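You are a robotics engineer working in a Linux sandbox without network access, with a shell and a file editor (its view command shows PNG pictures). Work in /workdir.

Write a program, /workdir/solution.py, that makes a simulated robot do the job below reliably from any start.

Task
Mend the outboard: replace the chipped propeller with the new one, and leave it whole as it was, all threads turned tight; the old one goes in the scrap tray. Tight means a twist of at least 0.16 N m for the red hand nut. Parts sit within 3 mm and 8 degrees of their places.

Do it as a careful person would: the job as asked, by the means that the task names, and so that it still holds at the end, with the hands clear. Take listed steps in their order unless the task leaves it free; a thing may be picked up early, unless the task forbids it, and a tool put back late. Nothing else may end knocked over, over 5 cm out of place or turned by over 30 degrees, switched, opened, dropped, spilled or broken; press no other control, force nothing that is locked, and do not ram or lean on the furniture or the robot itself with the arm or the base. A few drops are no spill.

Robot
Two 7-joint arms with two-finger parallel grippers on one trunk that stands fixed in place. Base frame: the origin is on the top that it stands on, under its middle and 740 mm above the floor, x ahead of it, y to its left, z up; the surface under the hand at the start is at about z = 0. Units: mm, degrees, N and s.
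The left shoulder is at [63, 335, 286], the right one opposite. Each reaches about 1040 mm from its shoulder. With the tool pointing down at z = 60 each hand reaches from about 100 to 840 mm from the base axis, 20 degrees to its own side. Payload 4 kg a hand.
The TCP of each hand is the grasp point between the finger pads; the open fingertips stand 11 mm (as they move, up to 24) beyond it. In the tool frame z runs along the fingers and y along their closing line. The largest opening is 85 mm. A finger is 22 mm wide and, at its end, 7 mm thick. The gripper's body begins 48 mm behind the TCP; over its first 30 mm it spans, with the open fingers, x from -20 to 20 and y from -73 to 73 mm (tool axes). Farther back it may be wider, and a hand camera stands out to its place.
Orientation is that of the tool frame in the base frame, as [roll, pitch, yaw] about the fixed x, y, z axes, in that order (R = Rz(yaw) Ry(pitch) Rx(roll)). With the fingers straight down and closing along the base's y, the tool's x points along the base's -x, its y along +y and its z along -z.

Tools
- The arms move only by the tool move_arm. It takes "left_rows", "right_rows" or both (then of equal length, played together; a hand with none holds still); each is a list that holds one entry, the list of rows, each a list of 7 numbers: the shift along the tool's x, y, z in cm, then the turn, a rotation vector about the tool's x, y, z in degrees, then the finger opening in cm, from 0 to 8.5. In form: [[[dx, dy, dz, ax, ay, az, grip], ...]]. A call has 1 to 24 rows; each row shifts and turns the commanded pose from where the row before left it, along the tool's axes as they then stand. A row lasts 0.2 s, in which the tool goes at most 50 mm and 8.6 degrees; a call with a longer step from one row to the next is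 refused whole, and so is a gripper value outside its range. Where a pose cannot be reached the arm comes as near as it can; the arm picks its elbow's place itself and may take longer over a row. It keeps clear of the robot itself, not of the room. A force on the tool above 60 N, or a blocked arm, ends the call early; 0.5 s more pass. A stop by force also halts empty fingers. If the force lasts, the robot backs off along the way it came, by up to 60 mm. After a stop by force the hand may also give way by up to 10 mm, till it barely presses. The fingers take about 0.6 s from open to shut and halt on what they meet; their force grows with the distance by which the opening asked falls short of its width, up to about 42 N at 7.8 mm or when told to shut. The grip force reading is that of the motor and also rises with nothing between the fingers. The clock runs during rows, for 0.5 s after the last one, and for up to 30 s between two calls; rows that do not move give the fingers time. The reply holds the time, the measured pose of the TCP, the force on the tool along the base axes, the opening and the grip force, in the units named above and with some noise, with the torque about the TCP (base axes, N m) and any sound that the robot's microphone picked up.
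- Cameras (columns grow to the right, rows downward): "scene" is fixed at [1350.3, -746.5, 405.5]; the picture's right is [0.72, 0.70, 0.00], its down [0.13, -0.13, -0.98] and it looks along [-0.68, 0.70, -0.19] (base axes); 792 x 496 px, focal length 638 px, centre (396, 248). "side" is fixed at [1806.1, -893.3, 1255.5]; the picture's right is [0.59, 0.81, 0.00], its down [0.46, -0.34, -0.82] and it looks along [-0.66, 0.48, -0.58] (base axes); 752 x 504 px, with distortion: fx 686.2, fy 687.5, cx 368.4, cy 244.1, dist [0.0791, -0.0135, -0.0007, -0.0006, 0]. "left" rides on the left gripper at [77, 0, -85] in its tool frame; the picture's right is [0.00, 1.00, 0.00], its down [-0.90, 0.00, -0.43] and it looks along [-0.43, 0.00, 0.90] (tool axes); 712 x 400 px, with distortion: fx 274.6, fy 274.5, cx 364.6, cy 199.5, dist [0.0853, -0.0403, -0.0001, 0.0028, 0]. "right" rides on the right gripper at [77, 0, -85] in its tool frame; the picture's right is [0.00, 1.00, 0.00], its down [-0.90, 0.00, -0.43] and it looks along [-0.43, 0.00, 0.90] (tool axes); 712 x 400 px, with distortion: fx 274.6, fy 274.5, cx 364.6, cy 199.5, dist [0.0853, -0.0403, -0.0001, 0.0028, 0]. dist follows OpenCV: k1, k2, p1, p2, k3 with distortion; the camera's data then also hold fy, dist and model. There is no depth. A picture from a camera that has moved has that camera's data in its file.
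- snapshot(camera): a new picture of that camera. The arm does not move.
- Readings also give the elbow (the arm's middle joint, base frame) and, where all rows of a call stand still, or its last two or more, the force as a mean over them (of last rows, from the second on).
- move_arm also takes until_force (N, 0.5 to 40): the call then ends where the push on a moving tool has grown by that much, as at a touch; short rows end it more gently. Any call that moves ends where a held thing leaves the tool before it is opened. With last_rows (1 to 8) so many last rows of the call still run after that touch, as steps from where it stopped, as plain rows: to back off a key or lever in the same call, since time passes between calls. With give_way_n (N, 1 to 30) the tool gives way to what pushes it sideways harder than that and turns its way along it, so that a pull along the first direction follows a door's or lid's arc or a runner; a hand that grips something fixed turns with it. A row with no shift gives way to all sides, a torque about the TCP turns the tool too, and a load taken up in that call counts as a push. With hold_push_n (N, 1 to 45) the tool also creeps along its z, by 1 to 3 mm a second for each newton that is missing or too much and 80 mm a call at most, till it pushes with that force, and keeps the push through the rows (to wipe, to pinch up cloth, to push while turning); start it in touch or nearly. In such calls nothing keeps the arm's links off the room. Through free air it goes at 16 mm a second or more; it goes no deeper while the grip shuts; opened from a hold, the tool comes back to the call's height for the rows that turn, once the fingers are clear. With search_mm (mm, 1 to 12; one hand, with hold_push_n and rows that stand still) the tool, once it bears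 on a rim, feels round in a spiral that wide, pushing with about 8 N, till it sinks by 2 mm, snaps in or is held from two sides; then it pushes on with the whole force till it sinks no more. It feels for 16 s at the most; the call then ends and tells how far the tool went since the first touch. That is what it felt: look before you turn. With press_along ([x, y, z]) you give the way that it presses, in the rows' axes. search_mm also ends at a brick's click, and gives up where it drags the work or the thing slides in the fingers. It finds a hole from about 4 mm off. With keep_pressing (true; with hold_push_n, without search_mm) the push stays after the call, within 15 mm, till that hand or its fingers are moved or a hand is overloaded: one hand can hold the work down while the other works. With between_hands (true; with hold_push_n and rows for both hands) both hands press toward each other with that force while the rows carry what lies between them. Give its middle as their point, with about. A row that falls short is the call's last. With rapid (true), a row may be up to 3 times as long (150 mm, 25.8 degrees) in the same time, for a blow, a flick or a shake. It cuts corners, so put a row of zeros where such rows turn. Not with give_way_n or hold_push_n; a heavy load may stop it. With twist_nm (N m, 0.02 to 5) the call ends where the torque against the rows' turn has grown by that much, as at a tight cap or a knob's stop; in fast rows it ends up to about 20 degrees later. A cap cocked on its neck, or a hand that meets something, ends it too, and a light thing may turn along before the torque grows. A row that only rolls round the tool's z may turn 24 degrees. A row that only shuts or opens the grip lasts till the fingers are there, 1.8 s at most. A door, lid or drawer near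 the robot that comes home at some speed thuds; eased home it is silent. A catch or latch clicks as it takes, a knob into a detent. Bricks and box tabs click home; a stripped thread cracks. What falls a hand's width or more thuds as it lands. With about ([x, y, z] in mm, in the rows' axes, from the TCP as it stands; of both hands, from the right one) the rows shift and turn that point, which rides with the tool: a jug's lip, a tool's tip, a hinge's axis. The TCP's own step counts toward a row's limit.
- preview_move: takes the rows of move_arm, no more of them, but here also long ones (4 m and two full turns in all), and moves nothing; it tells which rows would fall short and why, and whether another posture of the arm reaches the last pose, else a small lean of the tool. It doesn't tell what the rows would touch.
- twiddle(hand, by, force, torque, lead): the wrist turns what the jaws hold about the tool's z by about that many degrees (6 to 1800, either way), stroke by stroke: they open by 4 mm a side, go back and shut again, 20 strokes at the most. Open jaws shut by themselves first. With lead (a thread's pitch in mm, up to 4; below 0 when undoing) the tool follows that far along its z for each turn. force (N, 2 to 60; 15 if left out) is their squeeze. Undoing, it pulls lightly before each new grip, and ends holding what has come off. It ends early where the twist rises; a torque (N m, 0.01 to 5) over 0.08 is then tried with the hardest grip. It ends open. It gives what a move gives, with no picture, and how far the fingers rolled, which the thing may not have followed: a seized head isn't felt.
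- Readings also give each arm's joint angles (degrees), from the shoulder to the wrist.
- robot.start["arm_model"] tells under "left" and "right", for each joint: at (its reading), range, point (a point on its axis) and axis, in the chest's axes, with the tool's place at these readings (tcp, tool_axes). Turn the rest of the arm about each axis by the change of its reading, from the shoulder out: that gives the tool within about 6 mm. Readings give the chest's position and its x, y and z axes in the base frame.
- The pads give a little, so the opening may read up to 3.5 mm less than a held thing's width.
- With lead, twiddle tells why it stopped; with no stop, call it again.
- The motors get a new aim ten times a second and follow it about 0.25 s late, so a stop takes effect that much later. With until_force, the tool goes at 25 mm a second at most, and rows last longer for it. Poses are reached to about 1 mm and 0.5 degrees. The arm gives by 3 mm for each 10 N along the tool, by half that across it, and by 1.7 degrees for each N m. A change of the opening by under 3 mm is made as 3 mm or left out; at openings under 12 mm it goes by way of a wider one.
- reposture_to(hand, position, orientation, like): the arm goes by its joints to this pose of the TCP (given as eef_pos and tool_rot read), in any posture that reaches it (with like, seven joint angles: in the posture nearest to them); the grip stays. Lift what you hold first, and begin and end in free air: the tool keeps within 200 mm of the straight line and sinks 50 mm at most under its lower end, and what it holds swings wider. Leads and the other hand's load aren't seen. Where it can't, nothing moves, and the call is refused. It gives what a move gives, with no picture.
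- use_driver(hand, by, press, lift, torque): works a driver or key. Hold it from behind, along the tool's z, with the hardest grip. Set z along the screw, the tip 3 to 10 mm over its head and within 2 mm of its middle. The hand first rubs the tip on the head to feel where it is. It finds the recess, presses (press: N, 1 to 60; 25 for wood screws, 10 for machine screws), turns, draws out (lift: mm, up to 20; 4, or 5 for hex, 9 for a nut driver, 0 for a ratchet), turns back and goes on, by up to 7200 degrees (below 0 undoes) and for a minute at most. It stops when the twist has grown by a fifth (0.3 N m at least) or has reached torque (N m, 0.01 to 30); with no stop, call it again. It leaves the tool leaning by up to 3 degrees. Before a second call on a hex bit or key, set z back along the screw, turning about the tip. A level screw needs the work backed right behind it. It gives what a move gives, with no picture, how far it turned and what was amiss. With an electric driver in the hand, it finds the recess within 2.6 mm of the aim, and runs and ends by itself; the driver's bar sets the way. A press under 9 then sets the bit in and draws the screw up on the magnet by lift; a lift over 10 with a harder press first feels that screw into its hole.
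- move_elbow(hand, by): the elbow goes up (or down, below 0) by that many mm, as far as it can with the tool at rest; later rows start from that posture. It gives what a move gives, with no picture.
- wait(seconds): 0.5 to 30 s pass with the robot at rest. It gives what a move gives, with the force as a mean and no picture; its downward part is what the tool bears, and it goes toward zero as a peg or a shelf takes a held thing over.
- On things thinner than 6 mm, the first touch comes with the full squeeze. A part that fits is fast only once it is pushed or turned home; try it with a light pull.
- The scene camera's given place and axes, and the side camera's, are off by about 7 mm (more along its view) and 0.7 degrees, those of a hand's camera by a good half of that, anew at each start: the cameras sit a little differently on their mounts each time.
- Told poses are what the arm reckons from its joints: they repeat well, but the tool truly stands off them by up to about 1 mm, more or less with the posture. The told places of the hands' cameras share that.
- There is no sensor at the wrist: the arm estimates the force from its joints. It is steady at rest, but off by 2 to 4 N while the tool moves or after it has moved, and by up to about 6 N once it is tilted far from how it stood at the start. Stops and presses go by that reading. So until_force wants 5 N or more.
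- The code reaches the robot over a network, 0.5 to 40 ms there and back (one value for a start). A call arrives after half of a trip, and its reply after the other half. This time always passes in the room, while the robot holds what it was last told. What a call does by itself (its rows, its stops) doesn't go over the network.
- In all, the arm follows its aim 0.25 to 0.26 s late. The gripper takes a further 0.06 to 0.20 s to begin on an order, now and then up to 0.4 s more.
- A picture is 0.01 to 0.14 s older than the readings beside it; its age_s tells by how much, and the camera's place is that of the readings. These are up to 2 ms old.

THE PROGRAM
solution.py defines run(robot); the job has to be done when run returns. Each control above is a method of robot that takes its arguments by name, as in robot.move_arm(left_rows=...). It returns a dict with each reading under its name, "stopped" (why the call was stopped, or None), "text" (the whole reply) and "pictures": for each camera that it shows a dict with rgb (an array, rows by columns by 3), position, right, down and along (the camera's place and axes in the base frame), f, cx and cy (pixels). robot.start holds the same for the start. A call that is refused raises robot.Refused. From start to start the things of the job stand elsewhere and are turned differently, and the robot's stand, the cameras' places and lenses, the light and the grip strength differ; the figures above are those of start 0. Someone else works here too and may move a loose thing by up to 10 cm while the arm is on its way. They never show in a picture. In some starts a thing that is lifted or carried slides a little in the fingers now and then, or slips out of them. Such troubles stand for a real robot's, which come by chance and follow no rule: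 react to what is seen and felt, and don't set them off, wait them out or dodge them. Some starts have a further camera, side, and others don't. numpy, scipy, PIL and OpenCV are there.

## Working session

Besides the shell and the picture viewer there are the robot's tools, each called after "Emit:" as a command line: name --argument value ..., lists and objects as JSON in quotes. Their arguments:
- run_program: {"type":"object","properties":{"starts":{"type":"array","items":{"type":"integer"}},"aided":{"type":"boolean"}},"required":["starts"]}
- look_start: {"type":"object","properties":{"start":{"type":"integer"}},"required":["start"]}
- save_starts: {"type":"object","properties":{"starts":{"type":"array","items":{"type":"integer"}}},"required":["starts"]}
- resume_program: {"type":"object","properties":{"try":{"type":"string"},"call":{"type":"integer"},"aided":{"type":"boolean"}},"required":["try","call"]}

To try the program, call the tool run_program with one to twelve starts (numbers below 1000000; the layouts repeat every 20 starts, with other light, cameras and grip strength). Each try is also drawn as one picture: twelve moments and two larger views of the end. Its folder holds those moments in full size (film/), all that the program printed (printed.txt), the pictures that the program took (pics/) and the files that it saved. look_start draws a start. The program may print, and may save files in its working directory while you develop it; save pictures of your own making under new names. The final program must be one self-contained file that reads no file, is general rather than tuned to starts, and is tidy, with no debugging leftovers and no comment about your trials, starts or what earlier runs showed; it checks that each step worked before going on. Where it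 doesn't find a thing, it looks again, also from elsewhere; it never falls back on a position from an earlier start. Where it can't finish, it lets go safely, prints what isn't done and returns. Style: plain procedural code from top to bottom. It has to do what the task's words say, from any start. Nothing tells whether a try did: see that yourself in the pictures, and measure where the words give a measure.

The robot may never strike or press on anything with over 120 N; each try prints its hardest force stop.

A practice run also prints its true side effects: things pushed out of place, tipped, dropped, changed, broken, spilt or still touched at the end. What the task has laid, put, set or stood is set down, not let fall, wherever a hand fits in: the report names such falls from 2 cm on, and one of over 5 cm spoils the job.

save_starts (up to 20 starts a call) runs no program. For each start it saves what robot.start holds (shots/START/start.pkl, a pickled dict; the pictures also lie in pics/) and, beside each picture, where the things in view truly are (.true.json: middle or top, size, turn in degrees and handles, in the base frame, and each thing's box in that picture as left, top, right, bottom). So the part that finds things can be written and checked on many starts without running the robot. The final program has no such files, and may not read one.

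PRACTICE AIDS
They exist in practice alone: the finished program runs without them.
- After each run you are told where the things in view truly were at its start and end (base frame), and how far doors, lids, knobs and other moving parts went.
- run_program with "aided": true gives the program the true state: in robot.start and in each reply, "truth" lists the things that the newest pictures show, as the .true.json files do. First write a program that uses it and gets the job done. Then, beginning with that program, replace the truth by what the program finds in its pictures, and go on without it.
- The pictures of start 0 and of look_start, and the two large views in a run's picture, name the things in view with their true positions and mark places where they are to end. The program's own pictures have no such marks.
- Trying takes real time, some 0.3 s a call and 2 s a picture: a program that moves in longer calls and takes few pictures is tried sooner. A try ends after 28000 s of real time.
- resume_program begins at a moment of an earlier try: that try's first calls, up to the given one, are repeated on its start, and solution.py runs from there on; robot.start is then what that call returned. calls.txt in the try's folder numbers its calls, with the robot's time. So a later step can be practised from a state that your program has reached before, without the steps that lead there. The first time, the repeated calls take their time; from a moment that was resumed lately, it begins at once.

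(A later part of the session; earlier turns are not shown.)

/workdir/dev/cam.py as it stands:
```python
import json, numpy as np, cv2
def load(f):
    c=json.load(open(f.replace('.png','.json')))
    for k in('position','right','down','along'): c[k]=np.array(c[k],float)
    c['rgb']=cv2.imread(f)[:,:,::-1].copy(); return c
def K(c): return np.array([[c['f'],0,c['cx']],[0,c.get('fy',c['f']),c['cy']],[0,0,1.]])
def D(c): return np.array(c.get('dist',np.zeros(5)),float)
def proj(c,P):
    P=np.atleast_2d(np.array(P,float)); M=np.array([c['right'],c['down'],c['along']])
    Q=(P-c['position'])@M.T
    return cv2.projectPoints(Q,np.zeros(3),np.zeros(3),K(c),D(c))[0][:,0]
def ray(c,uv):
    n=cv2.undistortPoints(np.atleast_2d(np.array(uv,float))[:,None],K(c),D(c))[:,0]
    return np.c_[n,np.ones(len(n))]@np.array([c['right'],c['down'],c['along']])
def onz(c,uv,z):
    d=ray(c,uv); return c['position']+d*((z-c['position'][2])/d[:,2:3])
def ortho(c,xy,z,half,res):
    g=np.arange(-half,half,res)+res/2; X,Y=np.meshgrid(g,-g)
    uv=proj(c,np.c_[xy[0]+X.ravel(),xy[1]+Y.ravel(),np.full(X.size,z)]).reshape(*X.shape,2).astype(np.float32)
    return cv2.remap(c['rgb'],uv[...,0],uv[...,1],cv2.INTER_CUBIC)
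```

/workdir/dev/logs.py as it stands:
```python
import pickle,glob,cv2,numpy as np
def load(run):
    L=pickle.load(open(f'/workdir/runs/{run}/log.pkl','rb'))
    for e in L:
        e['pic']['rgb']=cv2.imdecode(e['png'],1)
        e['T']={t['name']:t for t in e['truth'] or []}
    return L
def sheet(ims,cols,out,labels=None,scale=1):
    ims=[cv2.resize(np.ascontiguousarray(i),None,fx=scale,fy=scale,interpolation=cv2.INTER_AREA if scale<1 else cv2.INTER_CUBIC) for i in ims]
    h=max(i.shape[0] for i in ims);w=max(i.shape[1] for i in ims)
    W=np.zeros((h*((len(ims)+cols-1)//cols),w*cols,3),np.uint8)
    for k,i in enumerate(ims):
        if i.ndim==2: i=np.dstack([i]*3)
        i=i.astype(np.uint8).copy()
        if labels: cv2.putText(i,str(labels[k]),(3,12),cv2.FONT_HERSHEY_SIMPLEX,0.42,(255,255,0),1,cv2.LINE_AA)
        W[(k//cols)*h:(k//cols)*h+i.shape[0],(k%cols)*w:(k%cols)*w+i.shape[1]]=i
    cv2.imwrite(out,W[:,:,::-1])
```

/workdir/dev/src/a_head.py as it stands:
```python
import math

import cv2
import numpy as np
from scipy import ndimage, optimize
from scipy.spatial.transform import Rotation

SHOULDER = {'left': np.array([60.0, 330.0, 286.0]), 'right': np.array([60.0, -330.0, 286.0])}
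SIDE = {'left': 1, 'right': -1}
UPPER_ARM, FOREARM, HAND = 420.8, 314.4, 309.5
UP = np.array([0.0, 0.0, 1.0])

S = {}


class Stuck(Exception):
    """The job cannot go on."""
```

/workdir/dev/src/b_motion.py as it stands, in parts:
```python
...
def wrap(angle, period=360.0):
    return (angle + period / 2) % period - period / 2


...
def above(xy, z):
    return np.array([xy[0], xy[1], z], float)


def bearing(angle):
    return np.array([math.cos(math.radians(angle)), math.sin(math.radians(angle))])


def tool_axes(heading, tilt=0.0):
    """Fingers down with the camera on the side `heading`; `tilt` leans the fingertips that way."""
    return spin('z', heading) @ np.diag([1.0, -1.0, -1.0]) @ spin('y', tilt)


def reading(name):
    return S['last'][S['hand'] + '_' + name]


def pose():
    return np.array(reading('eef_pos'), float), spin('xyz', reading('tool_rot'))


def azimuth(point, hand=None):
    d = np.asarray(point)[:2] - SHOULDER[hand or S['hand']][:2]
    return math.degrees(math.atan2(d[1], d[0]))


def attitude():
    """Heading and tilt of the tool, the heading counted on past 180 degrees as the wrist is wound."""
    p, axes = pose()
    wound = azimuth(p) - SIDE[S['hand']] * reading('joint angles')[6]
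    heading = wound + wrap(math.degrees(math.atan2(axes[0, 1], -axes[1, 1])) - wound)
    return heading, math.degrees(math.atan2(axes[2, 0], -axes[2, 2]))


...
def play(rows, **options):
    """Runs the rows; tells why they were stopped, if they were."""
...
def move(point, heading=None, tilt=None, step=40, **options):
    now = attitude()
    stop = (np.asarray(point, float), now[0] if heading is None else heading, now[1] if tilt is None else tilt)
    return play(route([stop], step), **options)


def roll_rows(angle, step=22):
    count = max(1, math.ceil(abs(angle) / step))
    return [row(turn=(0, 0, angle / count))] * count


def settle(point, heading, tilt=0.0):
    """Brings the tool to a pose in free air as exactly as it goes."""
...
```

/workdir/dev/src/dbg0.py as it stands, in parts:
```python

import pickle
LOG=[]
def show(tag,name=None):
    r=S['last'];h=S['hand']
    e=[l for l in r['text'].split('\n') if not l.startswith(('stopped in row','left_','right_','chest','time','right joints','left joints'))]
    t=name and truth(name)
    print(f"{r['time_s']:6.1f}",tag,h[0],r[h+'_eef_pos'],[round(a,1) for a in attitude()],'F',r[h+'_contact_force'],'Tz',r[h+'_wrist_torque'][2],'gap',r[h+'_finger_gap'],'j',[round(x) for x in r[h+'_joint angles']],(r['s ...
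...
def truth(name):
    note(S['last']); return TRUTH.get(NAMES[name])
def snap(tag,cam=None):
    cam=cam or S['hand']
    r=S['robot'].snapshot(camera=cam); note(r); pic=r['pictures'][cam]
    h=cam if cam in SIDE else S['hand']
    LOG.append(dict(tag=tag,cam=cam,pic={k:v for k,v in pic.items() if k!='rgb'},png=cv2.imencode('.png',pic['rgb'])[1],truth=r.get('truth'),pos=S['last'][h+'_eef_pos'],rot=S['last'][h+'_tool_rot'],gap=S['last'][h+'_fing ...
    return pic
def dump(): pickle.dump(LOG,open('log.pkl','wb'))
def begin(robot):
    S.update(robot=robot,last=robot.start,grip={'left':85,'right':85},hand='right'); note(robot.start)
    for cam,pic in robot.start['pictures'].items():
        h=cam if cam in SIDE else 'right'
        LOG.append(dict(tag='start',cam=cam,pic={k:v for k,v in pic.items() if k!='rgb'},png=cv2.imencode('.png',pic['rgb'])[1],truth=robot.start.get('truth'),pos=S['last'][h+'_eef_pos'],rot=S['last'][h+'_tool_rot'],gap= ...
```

View /workdir/dev/m.png

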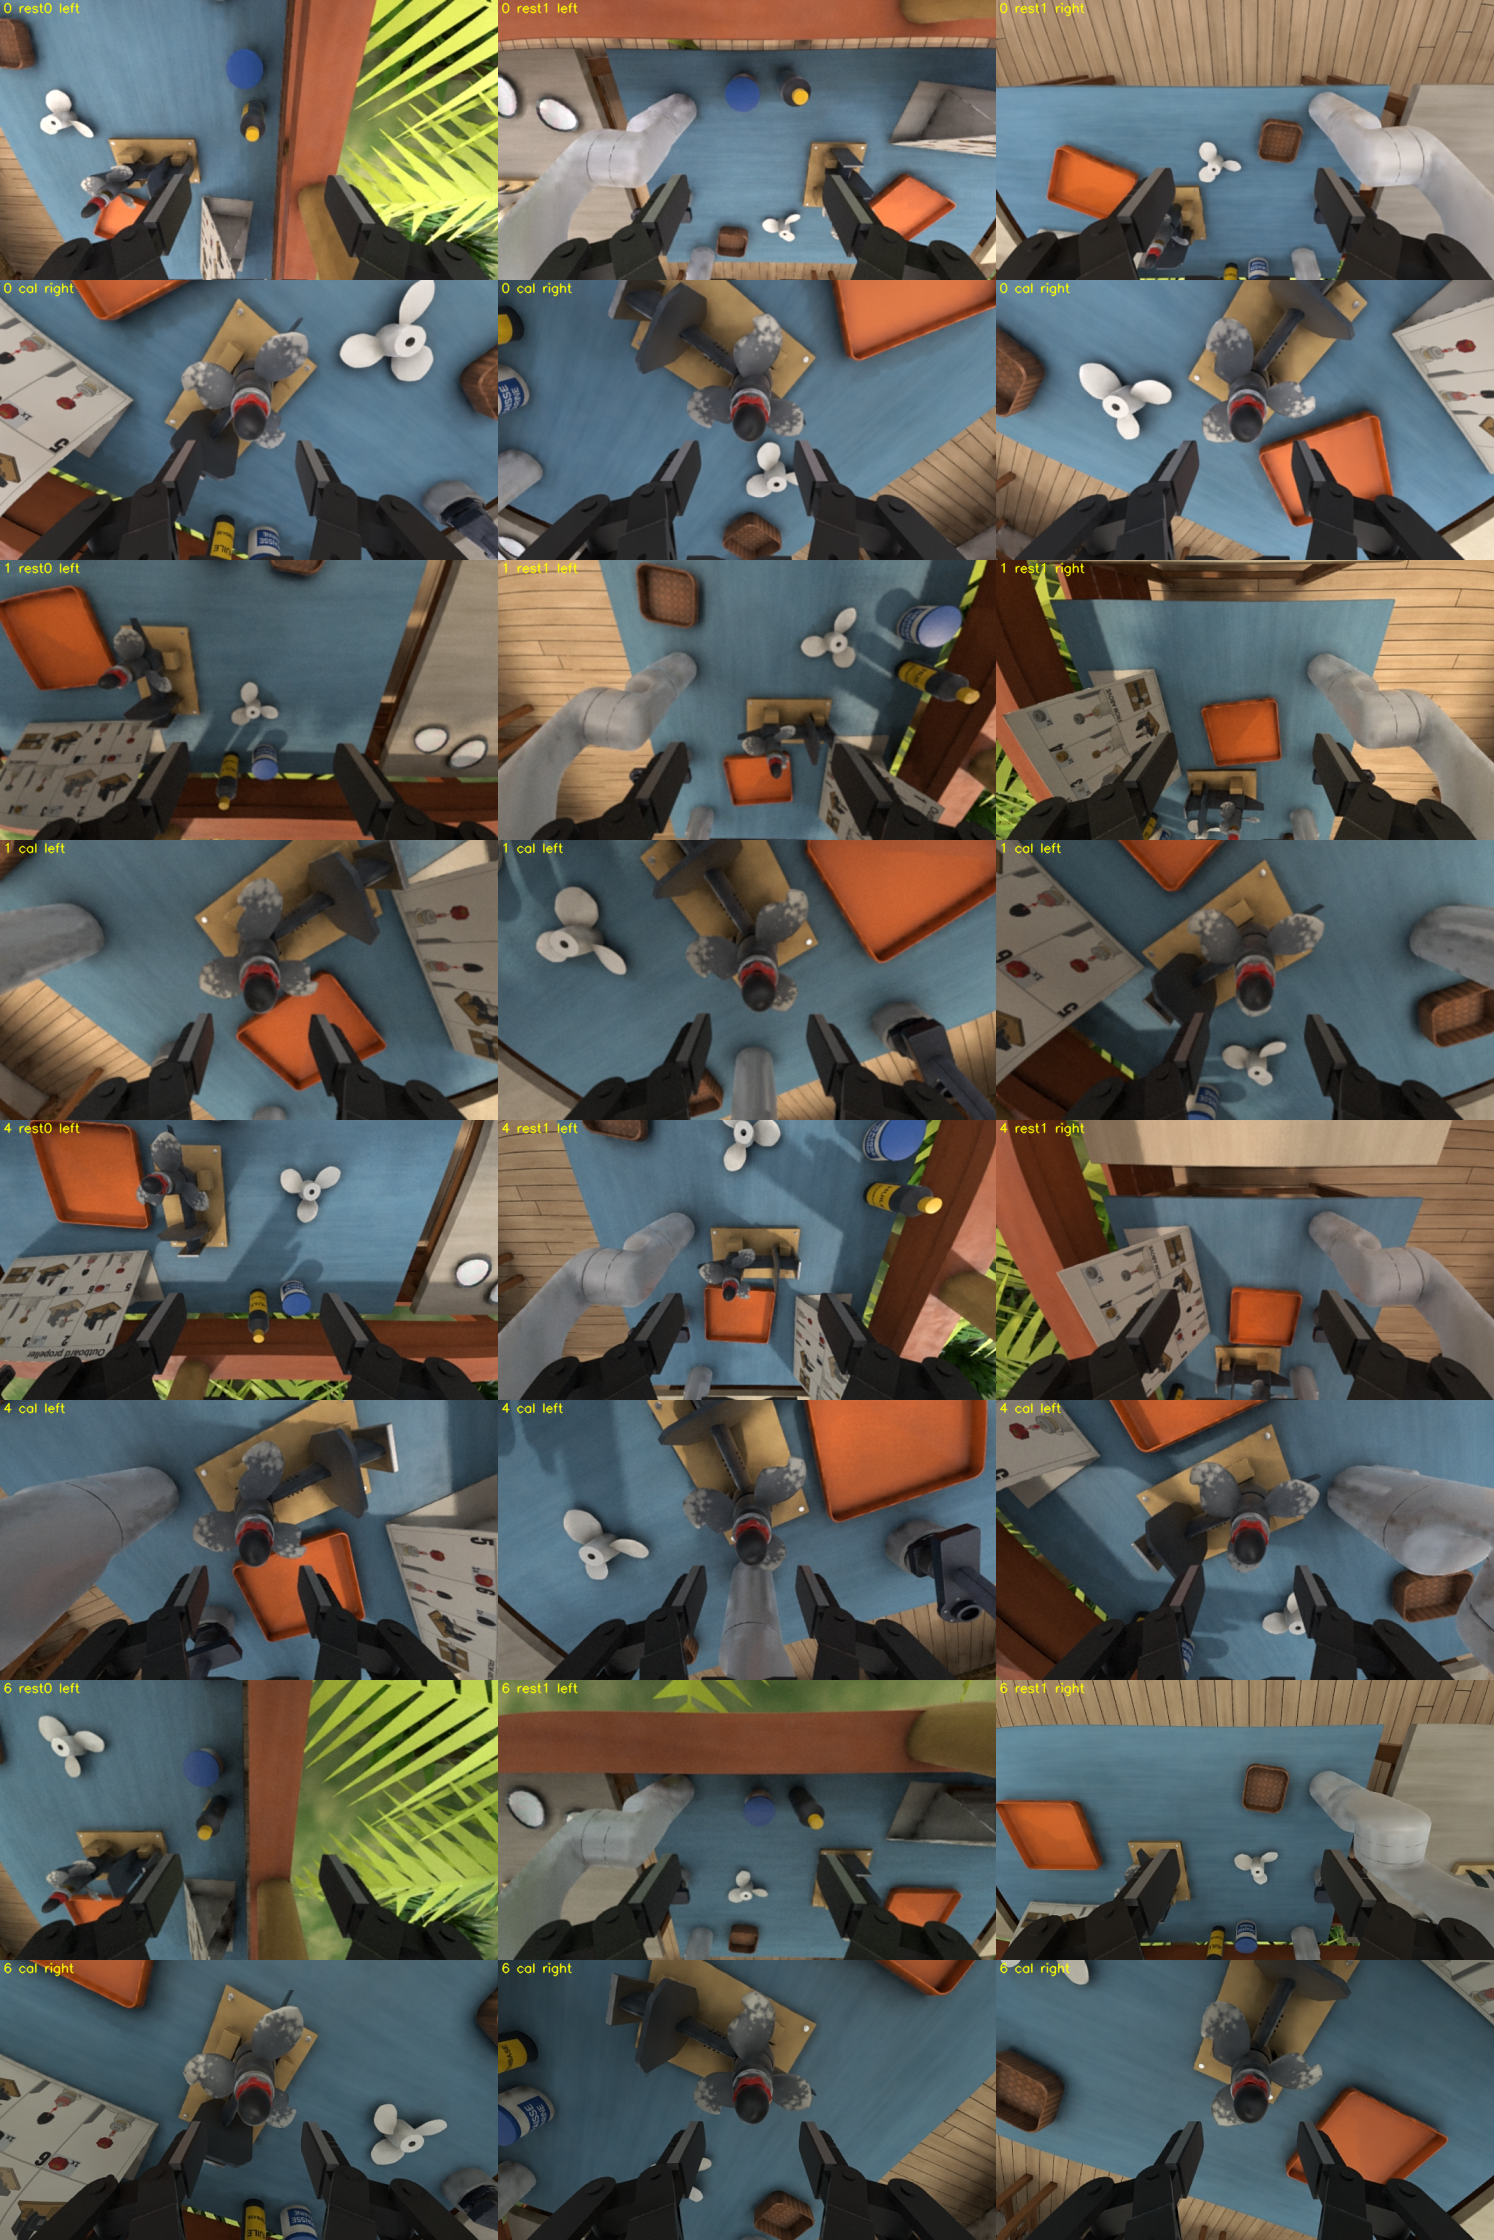

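```bash
cd /workdir/dev/src
cat >> b_motion.py <<'EOF'


def arm_plan(point, heading, tilt, hand):
    """Joint angles of the elbow-up posture for a tool pose, or None where the arm does not reach it with ease."""
    along = tool_axes(heading, tilt)[:, 2]
    wrist = np.asarray(point) - HAND * along
    out, high = np.linalg.norm((wrist - SHOULDER[hand])[:2]), wrist[2] - SHOULDER[hand][2]
    span = math.hypot(out, high)
    if not 260 < span < 718 or min(np.linalg.norm((q - SHOULDER[hand])[:2]) for q in (point, wrist)) < 165:
        return None
    elbow = math.acos((span ** 2 - UPPER_ARM ** 2 - FOREARM ** 2) / (2 * UPPER_ARM * FOREARM))
    lean = math.atan2(out, high) - math.atan2(FOREARM * math.sin(elbow), UPPER_ARM + FOREARM * math.cos(elbow))
    swing = azimuth(wrist, hand)
    forearm = above(bearing(swing) * math.sin(lean + elbow), math.cos(lean + elbow))
    bend = math.degrees(math.acos(np.clip(forearm @ along, -1, 1)))
    if bend > 114:
        return None
    side = -SIDE[hand]
    return [side * swing, math.degrees(lean), 0.0, math.degrees(elbow), 0.0, bend, side * wrap(heading - swing)]


def swing_to(point, heading, tilt=0.0):
    """Goes by the joints into the elbow-up posture; only for poses high above everything."""
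    angles = Rotation.from_matrix(tool_axes(heading, tilt)).as_euler('xyz', degrees=True)
    S['last'] = S['robot'].reposture_to(hand=S['hand'], position=[float(v) for v in point],
                                        orientation=angles.tolist(), like=arm_plan(point, heading, tilt, S['hand']))
EOF
python3 - <<'EOF'
s=open('dbg0.py').read()
s=s.replace("import pickle\n","import pickle,builtins\nOUT=open('log.txt','w')\ndef print(*a): builtins.print(*a,file=OUT,flush=True)\n")
open('dbg0.py','w').write(s)
EOF
cat > x1.py <<'EOF'

def run(robot):
    begin(robot)
    for hand in ('left','right'):
        S['hand']=hand
        swing_to(np.array([300,380*SIDE[hand],480.]),90*SIDE[hand]); show('rest'); snap('rest1')
    sh=np.array(truth('nut')['centre'][:2])
    S['hand']='right' if sh[0]>450 else 'left'
    az=azimuth(sh)
    move(above((pose()[0][:2]+sh)/2,400),az-90*-SIDE[S['hand']]); show('way'); snap('way')
    S['grip'][S['hand']]=60
    for d in (-90,0,90):
        hd=az+d*-SIDE[S['hand']]
        if d>-90: play(roll_rows(attitude()[0]-hd))
        move(above(sh,280),hd); show('cal'); print(reading('elbow'))
        if d==0: S['last']=robot.move_elbow(hand=S['hand'],by=200); show('elbow'); print(reading('elbow'))
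        settle(above(sh,280),hd); snap('cal')
    snap('scene','scene')
    dump()
EOF
cat a_head.py b_motion.py dbg0.py x1.py > ../../solution.py
```

```text
(no output)
```

Emit:
run_program --starts '[10,11,12,13,15,19]' --aided true

```text
start 10: the program ran to its end; ended at 43 s after 28 calls; force stops 0; side effects: none; picture: runs/015_start10/film.png
truly, at the start (base frame, mm): new propeller middle [316.0, 321.0, 26.0], turned 178.0 degrees; brass spacer middle [280.0, 100.0, 176.0], turned -90.0 degrees; zinc anode ring middle [280.0, 100.0, 188.0], turned -90.0 degrees; red hand nut middle [280.0, 100.0, 201.0], turned -90.0 degrees; black cone cap middle [280.0, 100.0, 225.0], turned -90.0 degrees; chipped propeller middle [266.0, 96.0, 144.0], turned -90.0 degrees; scrap tray top [280.0, -163.0, 4.0], turned -101.0 degrees; leaflet middle [595.0, -170.0, 133.0], turned -97.0 degrees; scrap tray middle [280.0, -163.0, 15.0], turned -101.0 degrees
truly, at the end (base frame, mm): new propeller middle [316.0, 321.0, 26.0], turned 178.0 degrees; brass spacer middle [280.0, 100.0, 176.0], turned -90.0 degrees; zinc anode ring middle [280.0, 100.0, 188.0], turned -90.0 degrees; red hand nut middle [280.0, 100.0, 201.0], turned -90.0 degrees; black cone cap middle [280.0, 100.0, 225.0], turned -90.0 degrees; chipped propeller middle [266.0, 96.0, 144.0], turned -90.0 degrees; scrap tray top [280.0, -163.0, 4.0], turned -101.0 degrees; scrap tray middle [280.0, -163.0, 15.0], turned -101.0 degrees

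start 11: the program ran to its end; ended at 41 s after 21 calls; force stops 0; side effects: none; picture: runs/015_start11/film.png
truly, at the start (base frame, mm): new propeller middle [228.0, 7.0, 26.0], turned -61.0 degrees; brass spacer middle [600.0, -20.0, 176.0], turned 0.0 degrees; zinc anode ring middle [600.0, -20.0, 188.0], turned 0.0 degrees; red hand nut middle [600.0, -20.0, 201.0], turned 0.0 degrees; black cone cap middle [600.0, -20.0, 225.0], turned 0.0 degrees; chipped propeller middle [604.0, -34.0, 144.0], turned 0.0 degrees; scrap tray top [934.0, -86.0, 4.0], turned 33.0 degrees; gear oil bottle middle [420.0, 360.0, 96.0], turned 0.0 degrees; peg basket middle [240.0, -280.0, 20.0], turned -9.0 degrees; marine grease tub middle [300.0, 340.0, 40.0], turned 0.0 degrees
truly, at the end (base frame, mm): new propeller middle [228.0, 7.0, 26.0], turned -61.0 degrees; brass spacer middle [600.0, -20.0, 176.0], turned 0.0 degrees; zinc anode ring middle [600.0, -20.0, 188.0], turned 0.0 degrees; red hand nut middle [600.0, -20.0, 201.0], turned 0.0 degrees; black cone cap middle [600.0, -20.0, 225.0], turned 0.0 degrees; chipped propeller middle [604.0, -34.0, 144.0], turned 0.0 degrees; scrap tray top [934.0, -86.0, 4.0], turned 33.0 degrees; gear oil bottle middle [420.0, 360.0, 96.0], turned 0.0 degrees; scrap tray middle [934.0, -86.0, 15.0], turned 33.0 degrees; marine grease tub middle [300.0, 340.0, 40.0], turned 0.0 degrees

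start 12: the program ran to its end; ended at 41 s after 24 calls; force stops 0; side effects: none; picture: runs/015_start12/film.png
truly, at the start (base frame, mm): new propeller middle [196.0, 172.0, 26.0], turned -120.0 degrees; brass spacer middle [600.0, 30.0, 176.0], turned 0.0 degrees; zinc anode ring middle [600.0, 30.0, 188.0], turned 0.0 degrees; red hand nut middle [600.0, 30.0, 201.0], turned 0.0 degrees; black cone cap middle [600.0, 30.0, 225.0], turned 0.0 degrees; chipped propeller middle [604.0, 16.0, 144.0], turned 0.0 degrees; scrap tray top [862.0, -62.0, 4.0], turned -14.0 degrees; gear oil bottle middle [420.0, 410.0, 96.0], turned 0.0 degrees; marine grease tub middle [300.0, 390.0, 40.0], turned 0.0 degrees
truly, at the end (base frame, mm): new propeller middle [196.0, 172.0, 26.0], turned -120.0 degrees; brass spacer middle [600.0, 30.0, 176.0], turned 0.0 degrees; zinc anode ring middle [600.0, 30.0, 188.0], turned 0.0 degrees; red hand nut middle [600.0, 30.0, 201.0], turned 0.0 degrees; black cone cap middle [600.0, 30.0, 225.0], turned 0.0 degrees; chipped propeller middle [604.0, 16.0, 144.0], turned 0.0 degrees; scrap tray top [862.0, -62.0, 4.0], turned -14.0 degrees; scrap tray middle [862.0, -62.0, 15.0], turned -14.0 degrees; gear oil bottle middle [420.0, 410.0, 96.0], turned 0.0 degrees; leaflet middle [816.0, 333.0, 133.0], turned -3.0 degrees; marine grease tub middle [300.0, 390.0, 40.0], turned 0.0 degrees

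start 13: the program ran to its end; ended at 26 s after 16 calls; force stops 0; side effects: none; picture: runs/015_start13/film.png
truly, at the start (base frame, mm): new propeller middle [381.0, 467.0, 26.0], turned 107.0 degrees; brass spacer middle [330.0, 250.0, 176.0], turned -90.0 degrees; zinc anode ring middle [330.0, 250.0, 188.0], turned -90.0 degrees; red hand nut middle [330.0, 250.0, 201.0], turned -90.0 degrees; black cone cap middle [330.0, 250.0, 225.0], turned -90.0 degrees; chipped propeller middle [316.0, 246.0, 144.0], turned -90.0 degrees; scrap tray top [221.0, -40.0, 4.0], turned -74.0 degrees; leaflet middle [620.0, -54.0, 133.0], turned -97.0 degrees
truly, at the end (base frame, mm): new propeller middle [381.0, 467.0, 26.0], turned 107.0 degrees; brass spacer middle [330.0, 250.0, 176.0], turned -90.0 degrees; zinc anode ring middle [330.0, 250.0, 188.0], turned -90.0 degrees; red hand nut middle [330.0, 250.0, 201.0], turned -90.0 degrees; black cone cap middle [330.0, 250.0, 225.0], turned -90.0 degrees; chipped propeller middle [316.0, 246.0, 144.0], turned -90.0 degrees; scrap tray top [221.0, -40.0, 4.0], turned -74.0 degrees; scrap tray middle [221.0, -40.0, 15.0], turned -74.0 degrees

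start 15: the program ran to its end; ended at 39 s after 22 calls; force stops 0; side effects: none; picture: runs/015_start15/film.png
truly, at the start (base frame, mm): new propeller middle [501.0, -190.0, 26.0], turned -87.0 degrees; brass spacer middle [550.0, 30.0, 176.0], turned 0.0 degrees; zinc anode ring middle [550.0, 30.0, 188.0], turned 0.0 degrees; red hand nut middle [550.0, 30.0, 201.0], turned 0.0 degrees; black cone cap middle [550.0, 30.0, 225.0], turned 0.0 degrees; chipped propeller middle [554.0, 16.0, 144.0], turned 0.0 degrees; scrap tray top [843.0, -23.0, 4.0], turned 19.0 degrees; peg basket middle [190.0, -230.0, 20.0], turned -9.0 degrees; gear oil bottle middle [370.0, 410.0, 96.0], turned 0.0 degrees
truly, at the end (base frame, mm): new propeller middle [501.0, -190.0, 26.0], turned -87.0 degrees; brass spacer middle [550.0, 30.0, 176.0], turned 0.0 degrees; zinc anode ring middle [550.0, 30.0, 188.0], turned 0.0 degrees; red hand nut middle [550.0, 30.0, 201.0], turned 0.0 degrees; black cone cap middle [550.0, 30.0, 225.0], turned 0.0 degrees; chipped propeller middle [554.0, 16.0, 144.0], turned 0.0 degrees; scrap tray top [843.0, -23.0, 4.0], turned 19.0 degrees; gear oil bottle middle [370.0, 410.0, 96.0], turned 0.0 degrees; scrap tray middle [843.0, -23.0, 15.0], turned 19.0 degrees; marine grease tub middle [250.0, 390.0, 40.0], turned 0.0 degrees

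start 19: the program ran to its end; ended at 29 s after 20 calls; force stops 0; side effects: none; picture: runs/015_start19/film.png
truly, at the start (base frame, mm): new propeller middle [398.0, 509.0, 26.0], turned -127.0 degrees; brass spacer middle [330.0, 250.0, 176.0], turned -90.0 degrees; zinc anode ring middle [330.0, 250.0, 188.0], turned -90.0 degrees; red hand nut middle [330.0, 250.0, 201.0], turned -90.0 degrees; black cone cap middle [330.0, 250.0, 225.0], turned -90.0 degrees; chipped propeller middle [316.0, 246.0, 144.0], turned -90.0 degrees; scrap tray top [239.0, -39.0, 4.0], turned -65.0 degrees; leaflet middle [671.0, 44.0, 133.0], turned -91.0 degrees
truly, at the end (base frame, mm): new propeller middle [398.0, 509.0, 26.0], turned -127.0 degrees; brass spacer middle [330.0, 250.0, 176.0], turned -90.0 degrees; zinc anode ring middle [330.0, 250.0, 188.0], turned -90.0 degrees; red hand nut middle [330.0, 250.0, 201.0], turned -90.0 degrees; black cone cap middle [330.0, 250.0, 225.0], turned -90.0 degrees; chipped propeller middle [316.0, 246.0, 144.0], turned -90.0 degrees; scrap tray top [239.0, -39.0, 4.0], turned -65.0 degrees; scrap tray middle [239.0, -39.0, 15.0], turned -65.0 degrees; leaflet middle [671.0, 44.0, 133.0], turned -91.0 degrees
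```

```bash
cd /workdir; for s in 10 12 19; do cat runs/015_start$s/log.txt | cut -c1-220; done
```

```text
  12.4 rest l [300.1, 380.3, 479.7] [89.8, -0.1] F [-0.2, -1.1, 0.2] Tz -0.05 gap 85.1 j [-12, -8, 1, 82, 0, 106, -78]   
  23.9 rest r [300.1, -379.6, 479.9] [-90.0, 0.1] F [0.1, -1.4, 1.8] Tz 0.05 gap 85.1 j [-11, -8, 0, 82, 0, 106, -78]   
  26.1 way l [290.4, 240.0, 400.1] [43.9, -0.1] F [-0.9, 0.4, 0.3] Tz -0.01 gap 85.1 j [3, -9, -14, 97, -2, 92, -61]   
  28.0 cal l [280.1, 99.2, 280.3] [43.9, -0.1] F [-0.1, 0.7, 0.0] Tz -0.01 gap 60.4 j [16, 5, -32, 108, 3, 68, -93]   
[92.9, 327.0, 704.9]
  33.4 cal l [279.6, 99.5, 279.9] [-46.3, -0.2] F [0.6, -0.3, 0.9] Tz 0.01 gap 60.4 j [-19, 23, -87, 106, 24, 74, -29]   
[207.9, 393.2, 675.1]
  34.9 elbow l [279.5, 99.5, 279.9] [-46.3, -0.2] F [-1.2, 0.6, -1.4] Tz -0.01 gap 60.4 j [-11, 11, -66, 106, 11, 70, -12]   ['left hand out of reach, approached as far as the arm can: row 1']
[131.9, 352.9, 700.0]
  40.2 cal l [279.7, 100.7, 280.5] [-135.8, -0.2] F [-1.0, -0.6, -0.4] Tz -0.08 gap 60.4 j [-18, 32, -96, 107, 32, 79, 50]   
[260.9, 408.0, 646.9]
  12.1 rest l [300.1, 380.3, 479.9] [89.8, 0.1] F [-0.6, -1.7, -1.2] Tz 0.0 gap 85.1 j [-14, -8, -2, 82, 0, 106, -77]   
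  23.9 rest r [299.7, -379.8, 479.7] [-90.1, 0.1] F [1.7, -1.0, 1.1] Tz 0.04 gap 85.1 j [-9, -8, 2, 82, 0, 106, -79]   
  26.1 way r [449.9, -174.1, 400.3] [-56.3, -0.1] F [-1.4, -3.3, 1.4] Tz 0.05 gap 85.1 j [9, 16, -18, 72, 5, 93, -82]   
  28.4 cal r [599.7, 30.4, 279.6] [-56.3, -0.1] F [-1.2, -2.8, 2.3] Tz -0.08 gap 60.5 j [31, 54, -14, 26, 11, 100, -93]   
[357.1, -161.2, 531.9]
  34.1 cal r [599.7, 30.6, 280.1] [33.4, 0.2] F [-0.9, -1.6, 0.5] Tz 0.01 gap 60.5 j [28, 55, -27, 26, 22, 101, -6]   
[365.9, -172.1, 528.0]
  35.2 elbow r [599.7, 30.7, 280.1] [33.3, 0.1] F [-0.6, -1.0, 1.3] Tz 0.09 gap 60.5 j [30, 55, -17, 26, 14, 100, -4]   ['right hand out of reach, approached as far as the arm can: row 1']
[358.9, -164.1, 531.0]
  41.0 cal r [599.7, 29.8, 279.8] [123.5, 0.1] F [-2.3, 0.1, 3.0] Tz -0.01 gap 60.5 j [28, 56, -28, 24, 23, 102, 84]   
[369.0, -170.9, 523.0]
   4.7 rest l [299.8, 380.1, 480.1] [90.0, -0.0] F [0.4, -0.2, -0.2] Tz -0.12 gap 85.3 j [-14, -8, -2, 82, 0, 106, -78]   
  16.1 rest r [299.8, -379.9, 480.4] [-89.9, -0.1] F [-0.3, -0.1, 1.7] Tz 0.03 gap 85.3 j [-10, -8, 2, 82, 0, 106, -78]   
  17.5 way l [315.7, 314.9, 399.6] [73.5, 0.3] F [0.3, 0.7, -0.2] Tz 0.05 gap 85.3 j [-8, -8, -10, 97, -1, 91, -75]   
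  19.2 cal l [329.3, 249.8, 280.7] [73.5, 0.3] F [1.1, 0.4, 0.0] Tz 0.15 gap 60.3 j [-3, -1, -19, 113, 0, 68, -90]   
[48.9, 334.9, 705.8]
  24.9 cal l [330.0, 250.1, 280.4] [-16.3, 0.1] F [0.0, 0.5, 0.8] Tz 0.0 gap 60.3 j [-1, -1, -16, 113, 0, 68, 1]   
[50.1, 335.9, 705.8]
  25.7 elbow l [330.0, 250.1, 280.4] [-16.2, 0.1] F [0.1, 0.5, 0.8] Tz 0.01 gap 60.3 j [-1, -1, -16, 113, 0, 68, 0]   ['left hand out of reach, approached as far as the arm can: row 1']
[50.1, 335.9, 705.8]
  28.6 cal l [330.0, 249.9, 280.1] [-106.6, -0.2] F [0.4, -0.4, 1.1] Tz -0.07 gap 60.3 j [1, -1, -15, 113, 0, 68, 90]   
[51.1, 336.0, 706.0]
```

```bash
cd /workdir; cat > dev/t1.py <<'EOF'
import sys,glob; sys.path.insert(0,'dev')
from logs import *
from cam import proj
def fix(p):
    for k in('position','right','down','along'): p[k]=np.array(p[k],float)
    return p
runs=sorted(glob.glob('runs/01[45]_*'),key=lambda r:int(r.split('start')[1]))
def col(p,P):
    u,v=proj(p,P)[0]; h,w=p['rgb'].shape[:2]
    if not(2<u<w-2 and 2<v<h-2): return None
    return np.median(p['rgb'][int(v)-1:int(v)+2,int(u)-1:int(u)+2].reshape(-1,3),0).astype(int)
ims=[];lab=[]
for r in runs:
    L=load(r[5:]); e=[e for e in L if e['tag']=='cal'][1]; p=fix(e['pic']); a=p['rgb'].astype(float); R,G,B=a.transpose(2,0,1)
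    bl=(B-R)/(B+R+10); m=bl>0.12
    red=(R>2*G)&(R>2*B)&((G-B)<0.12*(R-B))&(R>50); ora=(R>1.6*G)&((G-B)>0.2*(R-B))&(R>2.3*B)&(R>100)
    f=lambda m:np.median(a[m],0).astype(int) if m.any() else None
    print(r[5:],'table',f(m),np.percentile(bl[m],[5,50,95]).round(2),'g',np.percentile(((G-R)/(B-R+1e-3))[m],[5,50,95]).round(2),'red',f(red),red.sum(),'tray',f(ora))
    if r.endswith(('t1','t4','t10','t12')):
        for e in L:
            if (e['tag']=='rest1' or e['tag']=='start') and e['cam']=='left':
                a=cv2.GaussianBlur(e['pic']['rgb'].astype(np.float32),(0,0),1); R,G,B=a.transpose(2,0,1)
                ims+= [e['pic']['rgb'],cv2.applyColorMap(np.clip(((B-R)/(B+R+10)+0.1)*510,0,255).astype(np.uint8),cv2.COLORMAP_TURBO)[:,:,::-1]]
sheet(ims,4,'dev/m.png',None,0.65)
EOF
python3 dev/t1.py
```

```text
014_start0 table [ 84 113 134] [0.17 0.21 0.24] g [0.56 0.6  0.64] red [140  47  45] 535 tray [212 114  70]
014_start1 table [ 77  99 109] [0.13 0.16 0.19] g [0.63 0.7  0.79] red [105  37  33] 611 tray [181  89  48]
014_start2 table [ 77 102 113] [0.14 0.17 0.2 ] g [0.64 0.69 0.75] red [128  41  35] 602 tray [187  95  53]
014_start3 table [ 79 103 120] [0.16 0.19 0.22] g [0.56 0.61 0.66] red [109  35  32] 511 tray [187  96  59]
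014_start4 table [ 79 105 121] [0.16 0.2  0.24] g [0.56 0.62 0.68] red [99 33 30] 490 tray [186  93  51]
014_start5 table [ 71  97 110] [0.16 0.2  0.23] g [0.62 0.68 0.74] red [116  37  33] 530 tray [113  58  31]
014_start6 table [62 85 97] [0.16 0.2  0.24] g [0.65 0.69 0.73] red [99 32 28] 543 tray [146  75  42]
014_start7 table [ 69  92 110] [0.16 0.2  0.24] g [0.53 0.59 0.66] red [113  36  35] 588 tray [184  91  52]
014_start8 table [108 147 159] [0.14 0.19 0.22] g [0.67 0.76 0.82] red [164  57  50] 483 tray [240 136  83]
014_start9 table [ 86 112 130] [0.16 0.2  0.22] g [0.55 0.59 0.65] red [126  39  35] 544 tray [195 100  60]
015_start10 table [ 84 105 111] [0.12 0.14 0.16] g [0.71 0.79 0.88] red [119  35  28] 533 tray [181  87  44]
015_start11 table [ 82 108 126] [0.17 0.2  0.23] g [0.59 0.62 0.65] red [136  44  41] 601 tray None
015_start12 table [ 81 113 130] [0.16 0.21 0.25] g [0.62 0.68 0.71] red [134  46  42] 555 tray [219 124  70]
015_start13 table [ 88 115 130] [0.15 0.19 0.21] g [0.61 0.65 0.7 ] red [131  42  38] 517 tray [196  99  55]
015_start15 table [ 99 132 152] [0.15 0.2  0.24] g [0.58 0.64 0.68] red [151  52  49] 528 tray [233 126  77]
015_start19 table [ 89 110 116] [0.12 0.12 0.13] g [0.75 0.79 0.84] red [138  41  34] 546 tray [217 102  52]
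```

View /workdir/dev/m.png

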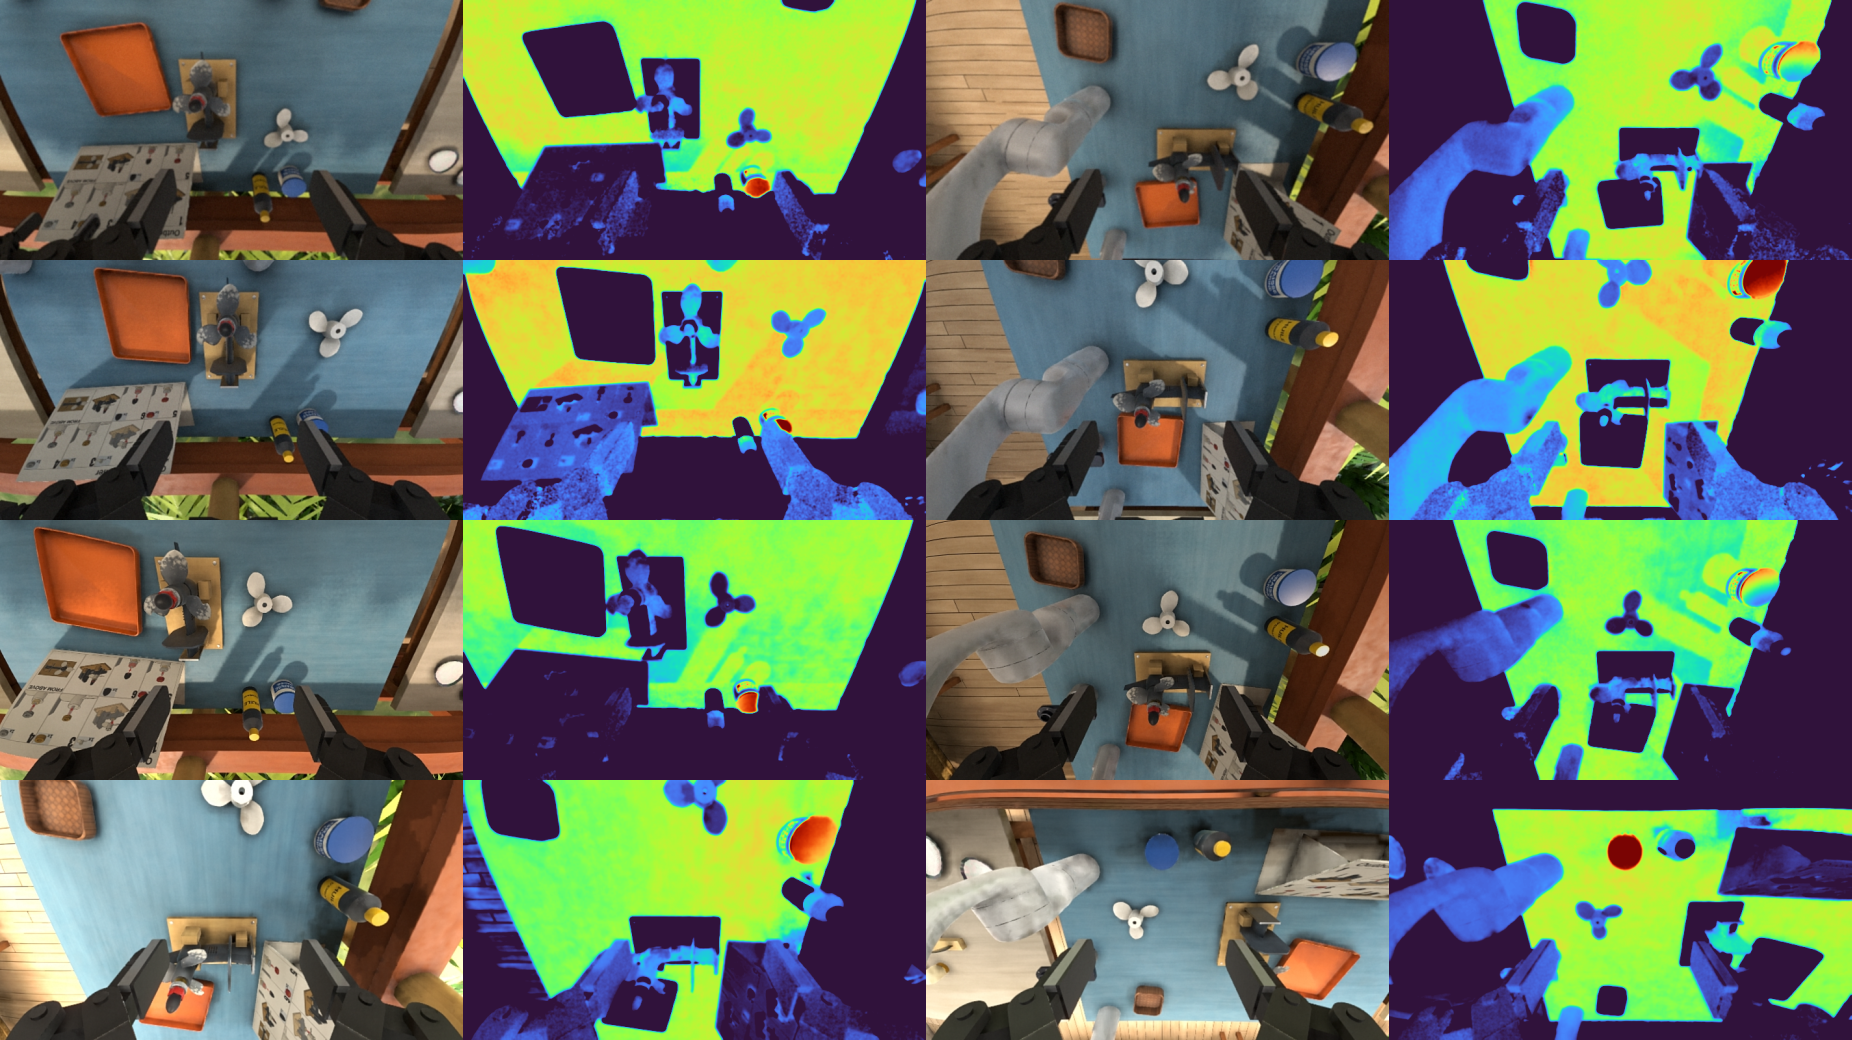

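```bash
cd /workdir; cat > dev/t2.py <<'EOF'
import sys,glob; sys.path.insert(0,'dev')
from logs import *
from cam import proj,ortho
L=load('014_start0')+load('015_start15')
ims=[]
for e in [e for e in L if e['tag']=='cal' or (e['tag']=='start' and e['cam']=='right')][:6]:
    p=e['pic']; o=ortho(p,(550,80),12,200,0.8).copy()
    for k in range(-200,201,50):
        x=int((k+200)/0.8); cv2.line(o,(x,0),(x,499),(255,255,255),1); cv2.line(o,(0,x),(499,x),(255,255,255),1)
    cv2.circle(o,(250,int(250+50/0.8)),4,(255,0,255),-1)
    ims.append(o)
sheet(ims,3,'dev/m.png')
# side elevation of the stand in its own mid plane
ims=[]
for s in (6,15,11,2):
    import pickle
    d=pickle.load(open(f'shots/{s}/start.pkl','rb')); import json
    T={t['name']:t for t in json.load(open(f'shots/{s}/pics/000_scene.true.json'))['things']}; c=T['red hand nut']['centre']
    p=d['pictures']['scene']; Y,Z=np.meshgrid(np.arange(-150,250,0.6),np.arange(280,-20,-0.6))
    uv=proj(p,np.c_[np.full(Y.size,c[0]),c[1]+Y.ravel(),Z.ravel()]).reshape(*Y.shape,2).astype(np.float32)
    o=cv2.remap(p['rgb'],uv[...,0],uv[...,1],cv2.INTER_CUBIC)
    for k in range(-150,251,50): cv2.line(o,(int((k+150)/.6),0),(int((k+150)/.6),499),(255,255,0),1)
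    for k in range(0,251,50): cv2.line(o,(0,int((280-k)/.6)),(700,int((280-k)/.6)),(255,255,0),1)
    ims.append(o)
sheet(ims[:2],2,'dev/b.png')
EOF
python3 dev/t2.py
```

```text
(no output)
```

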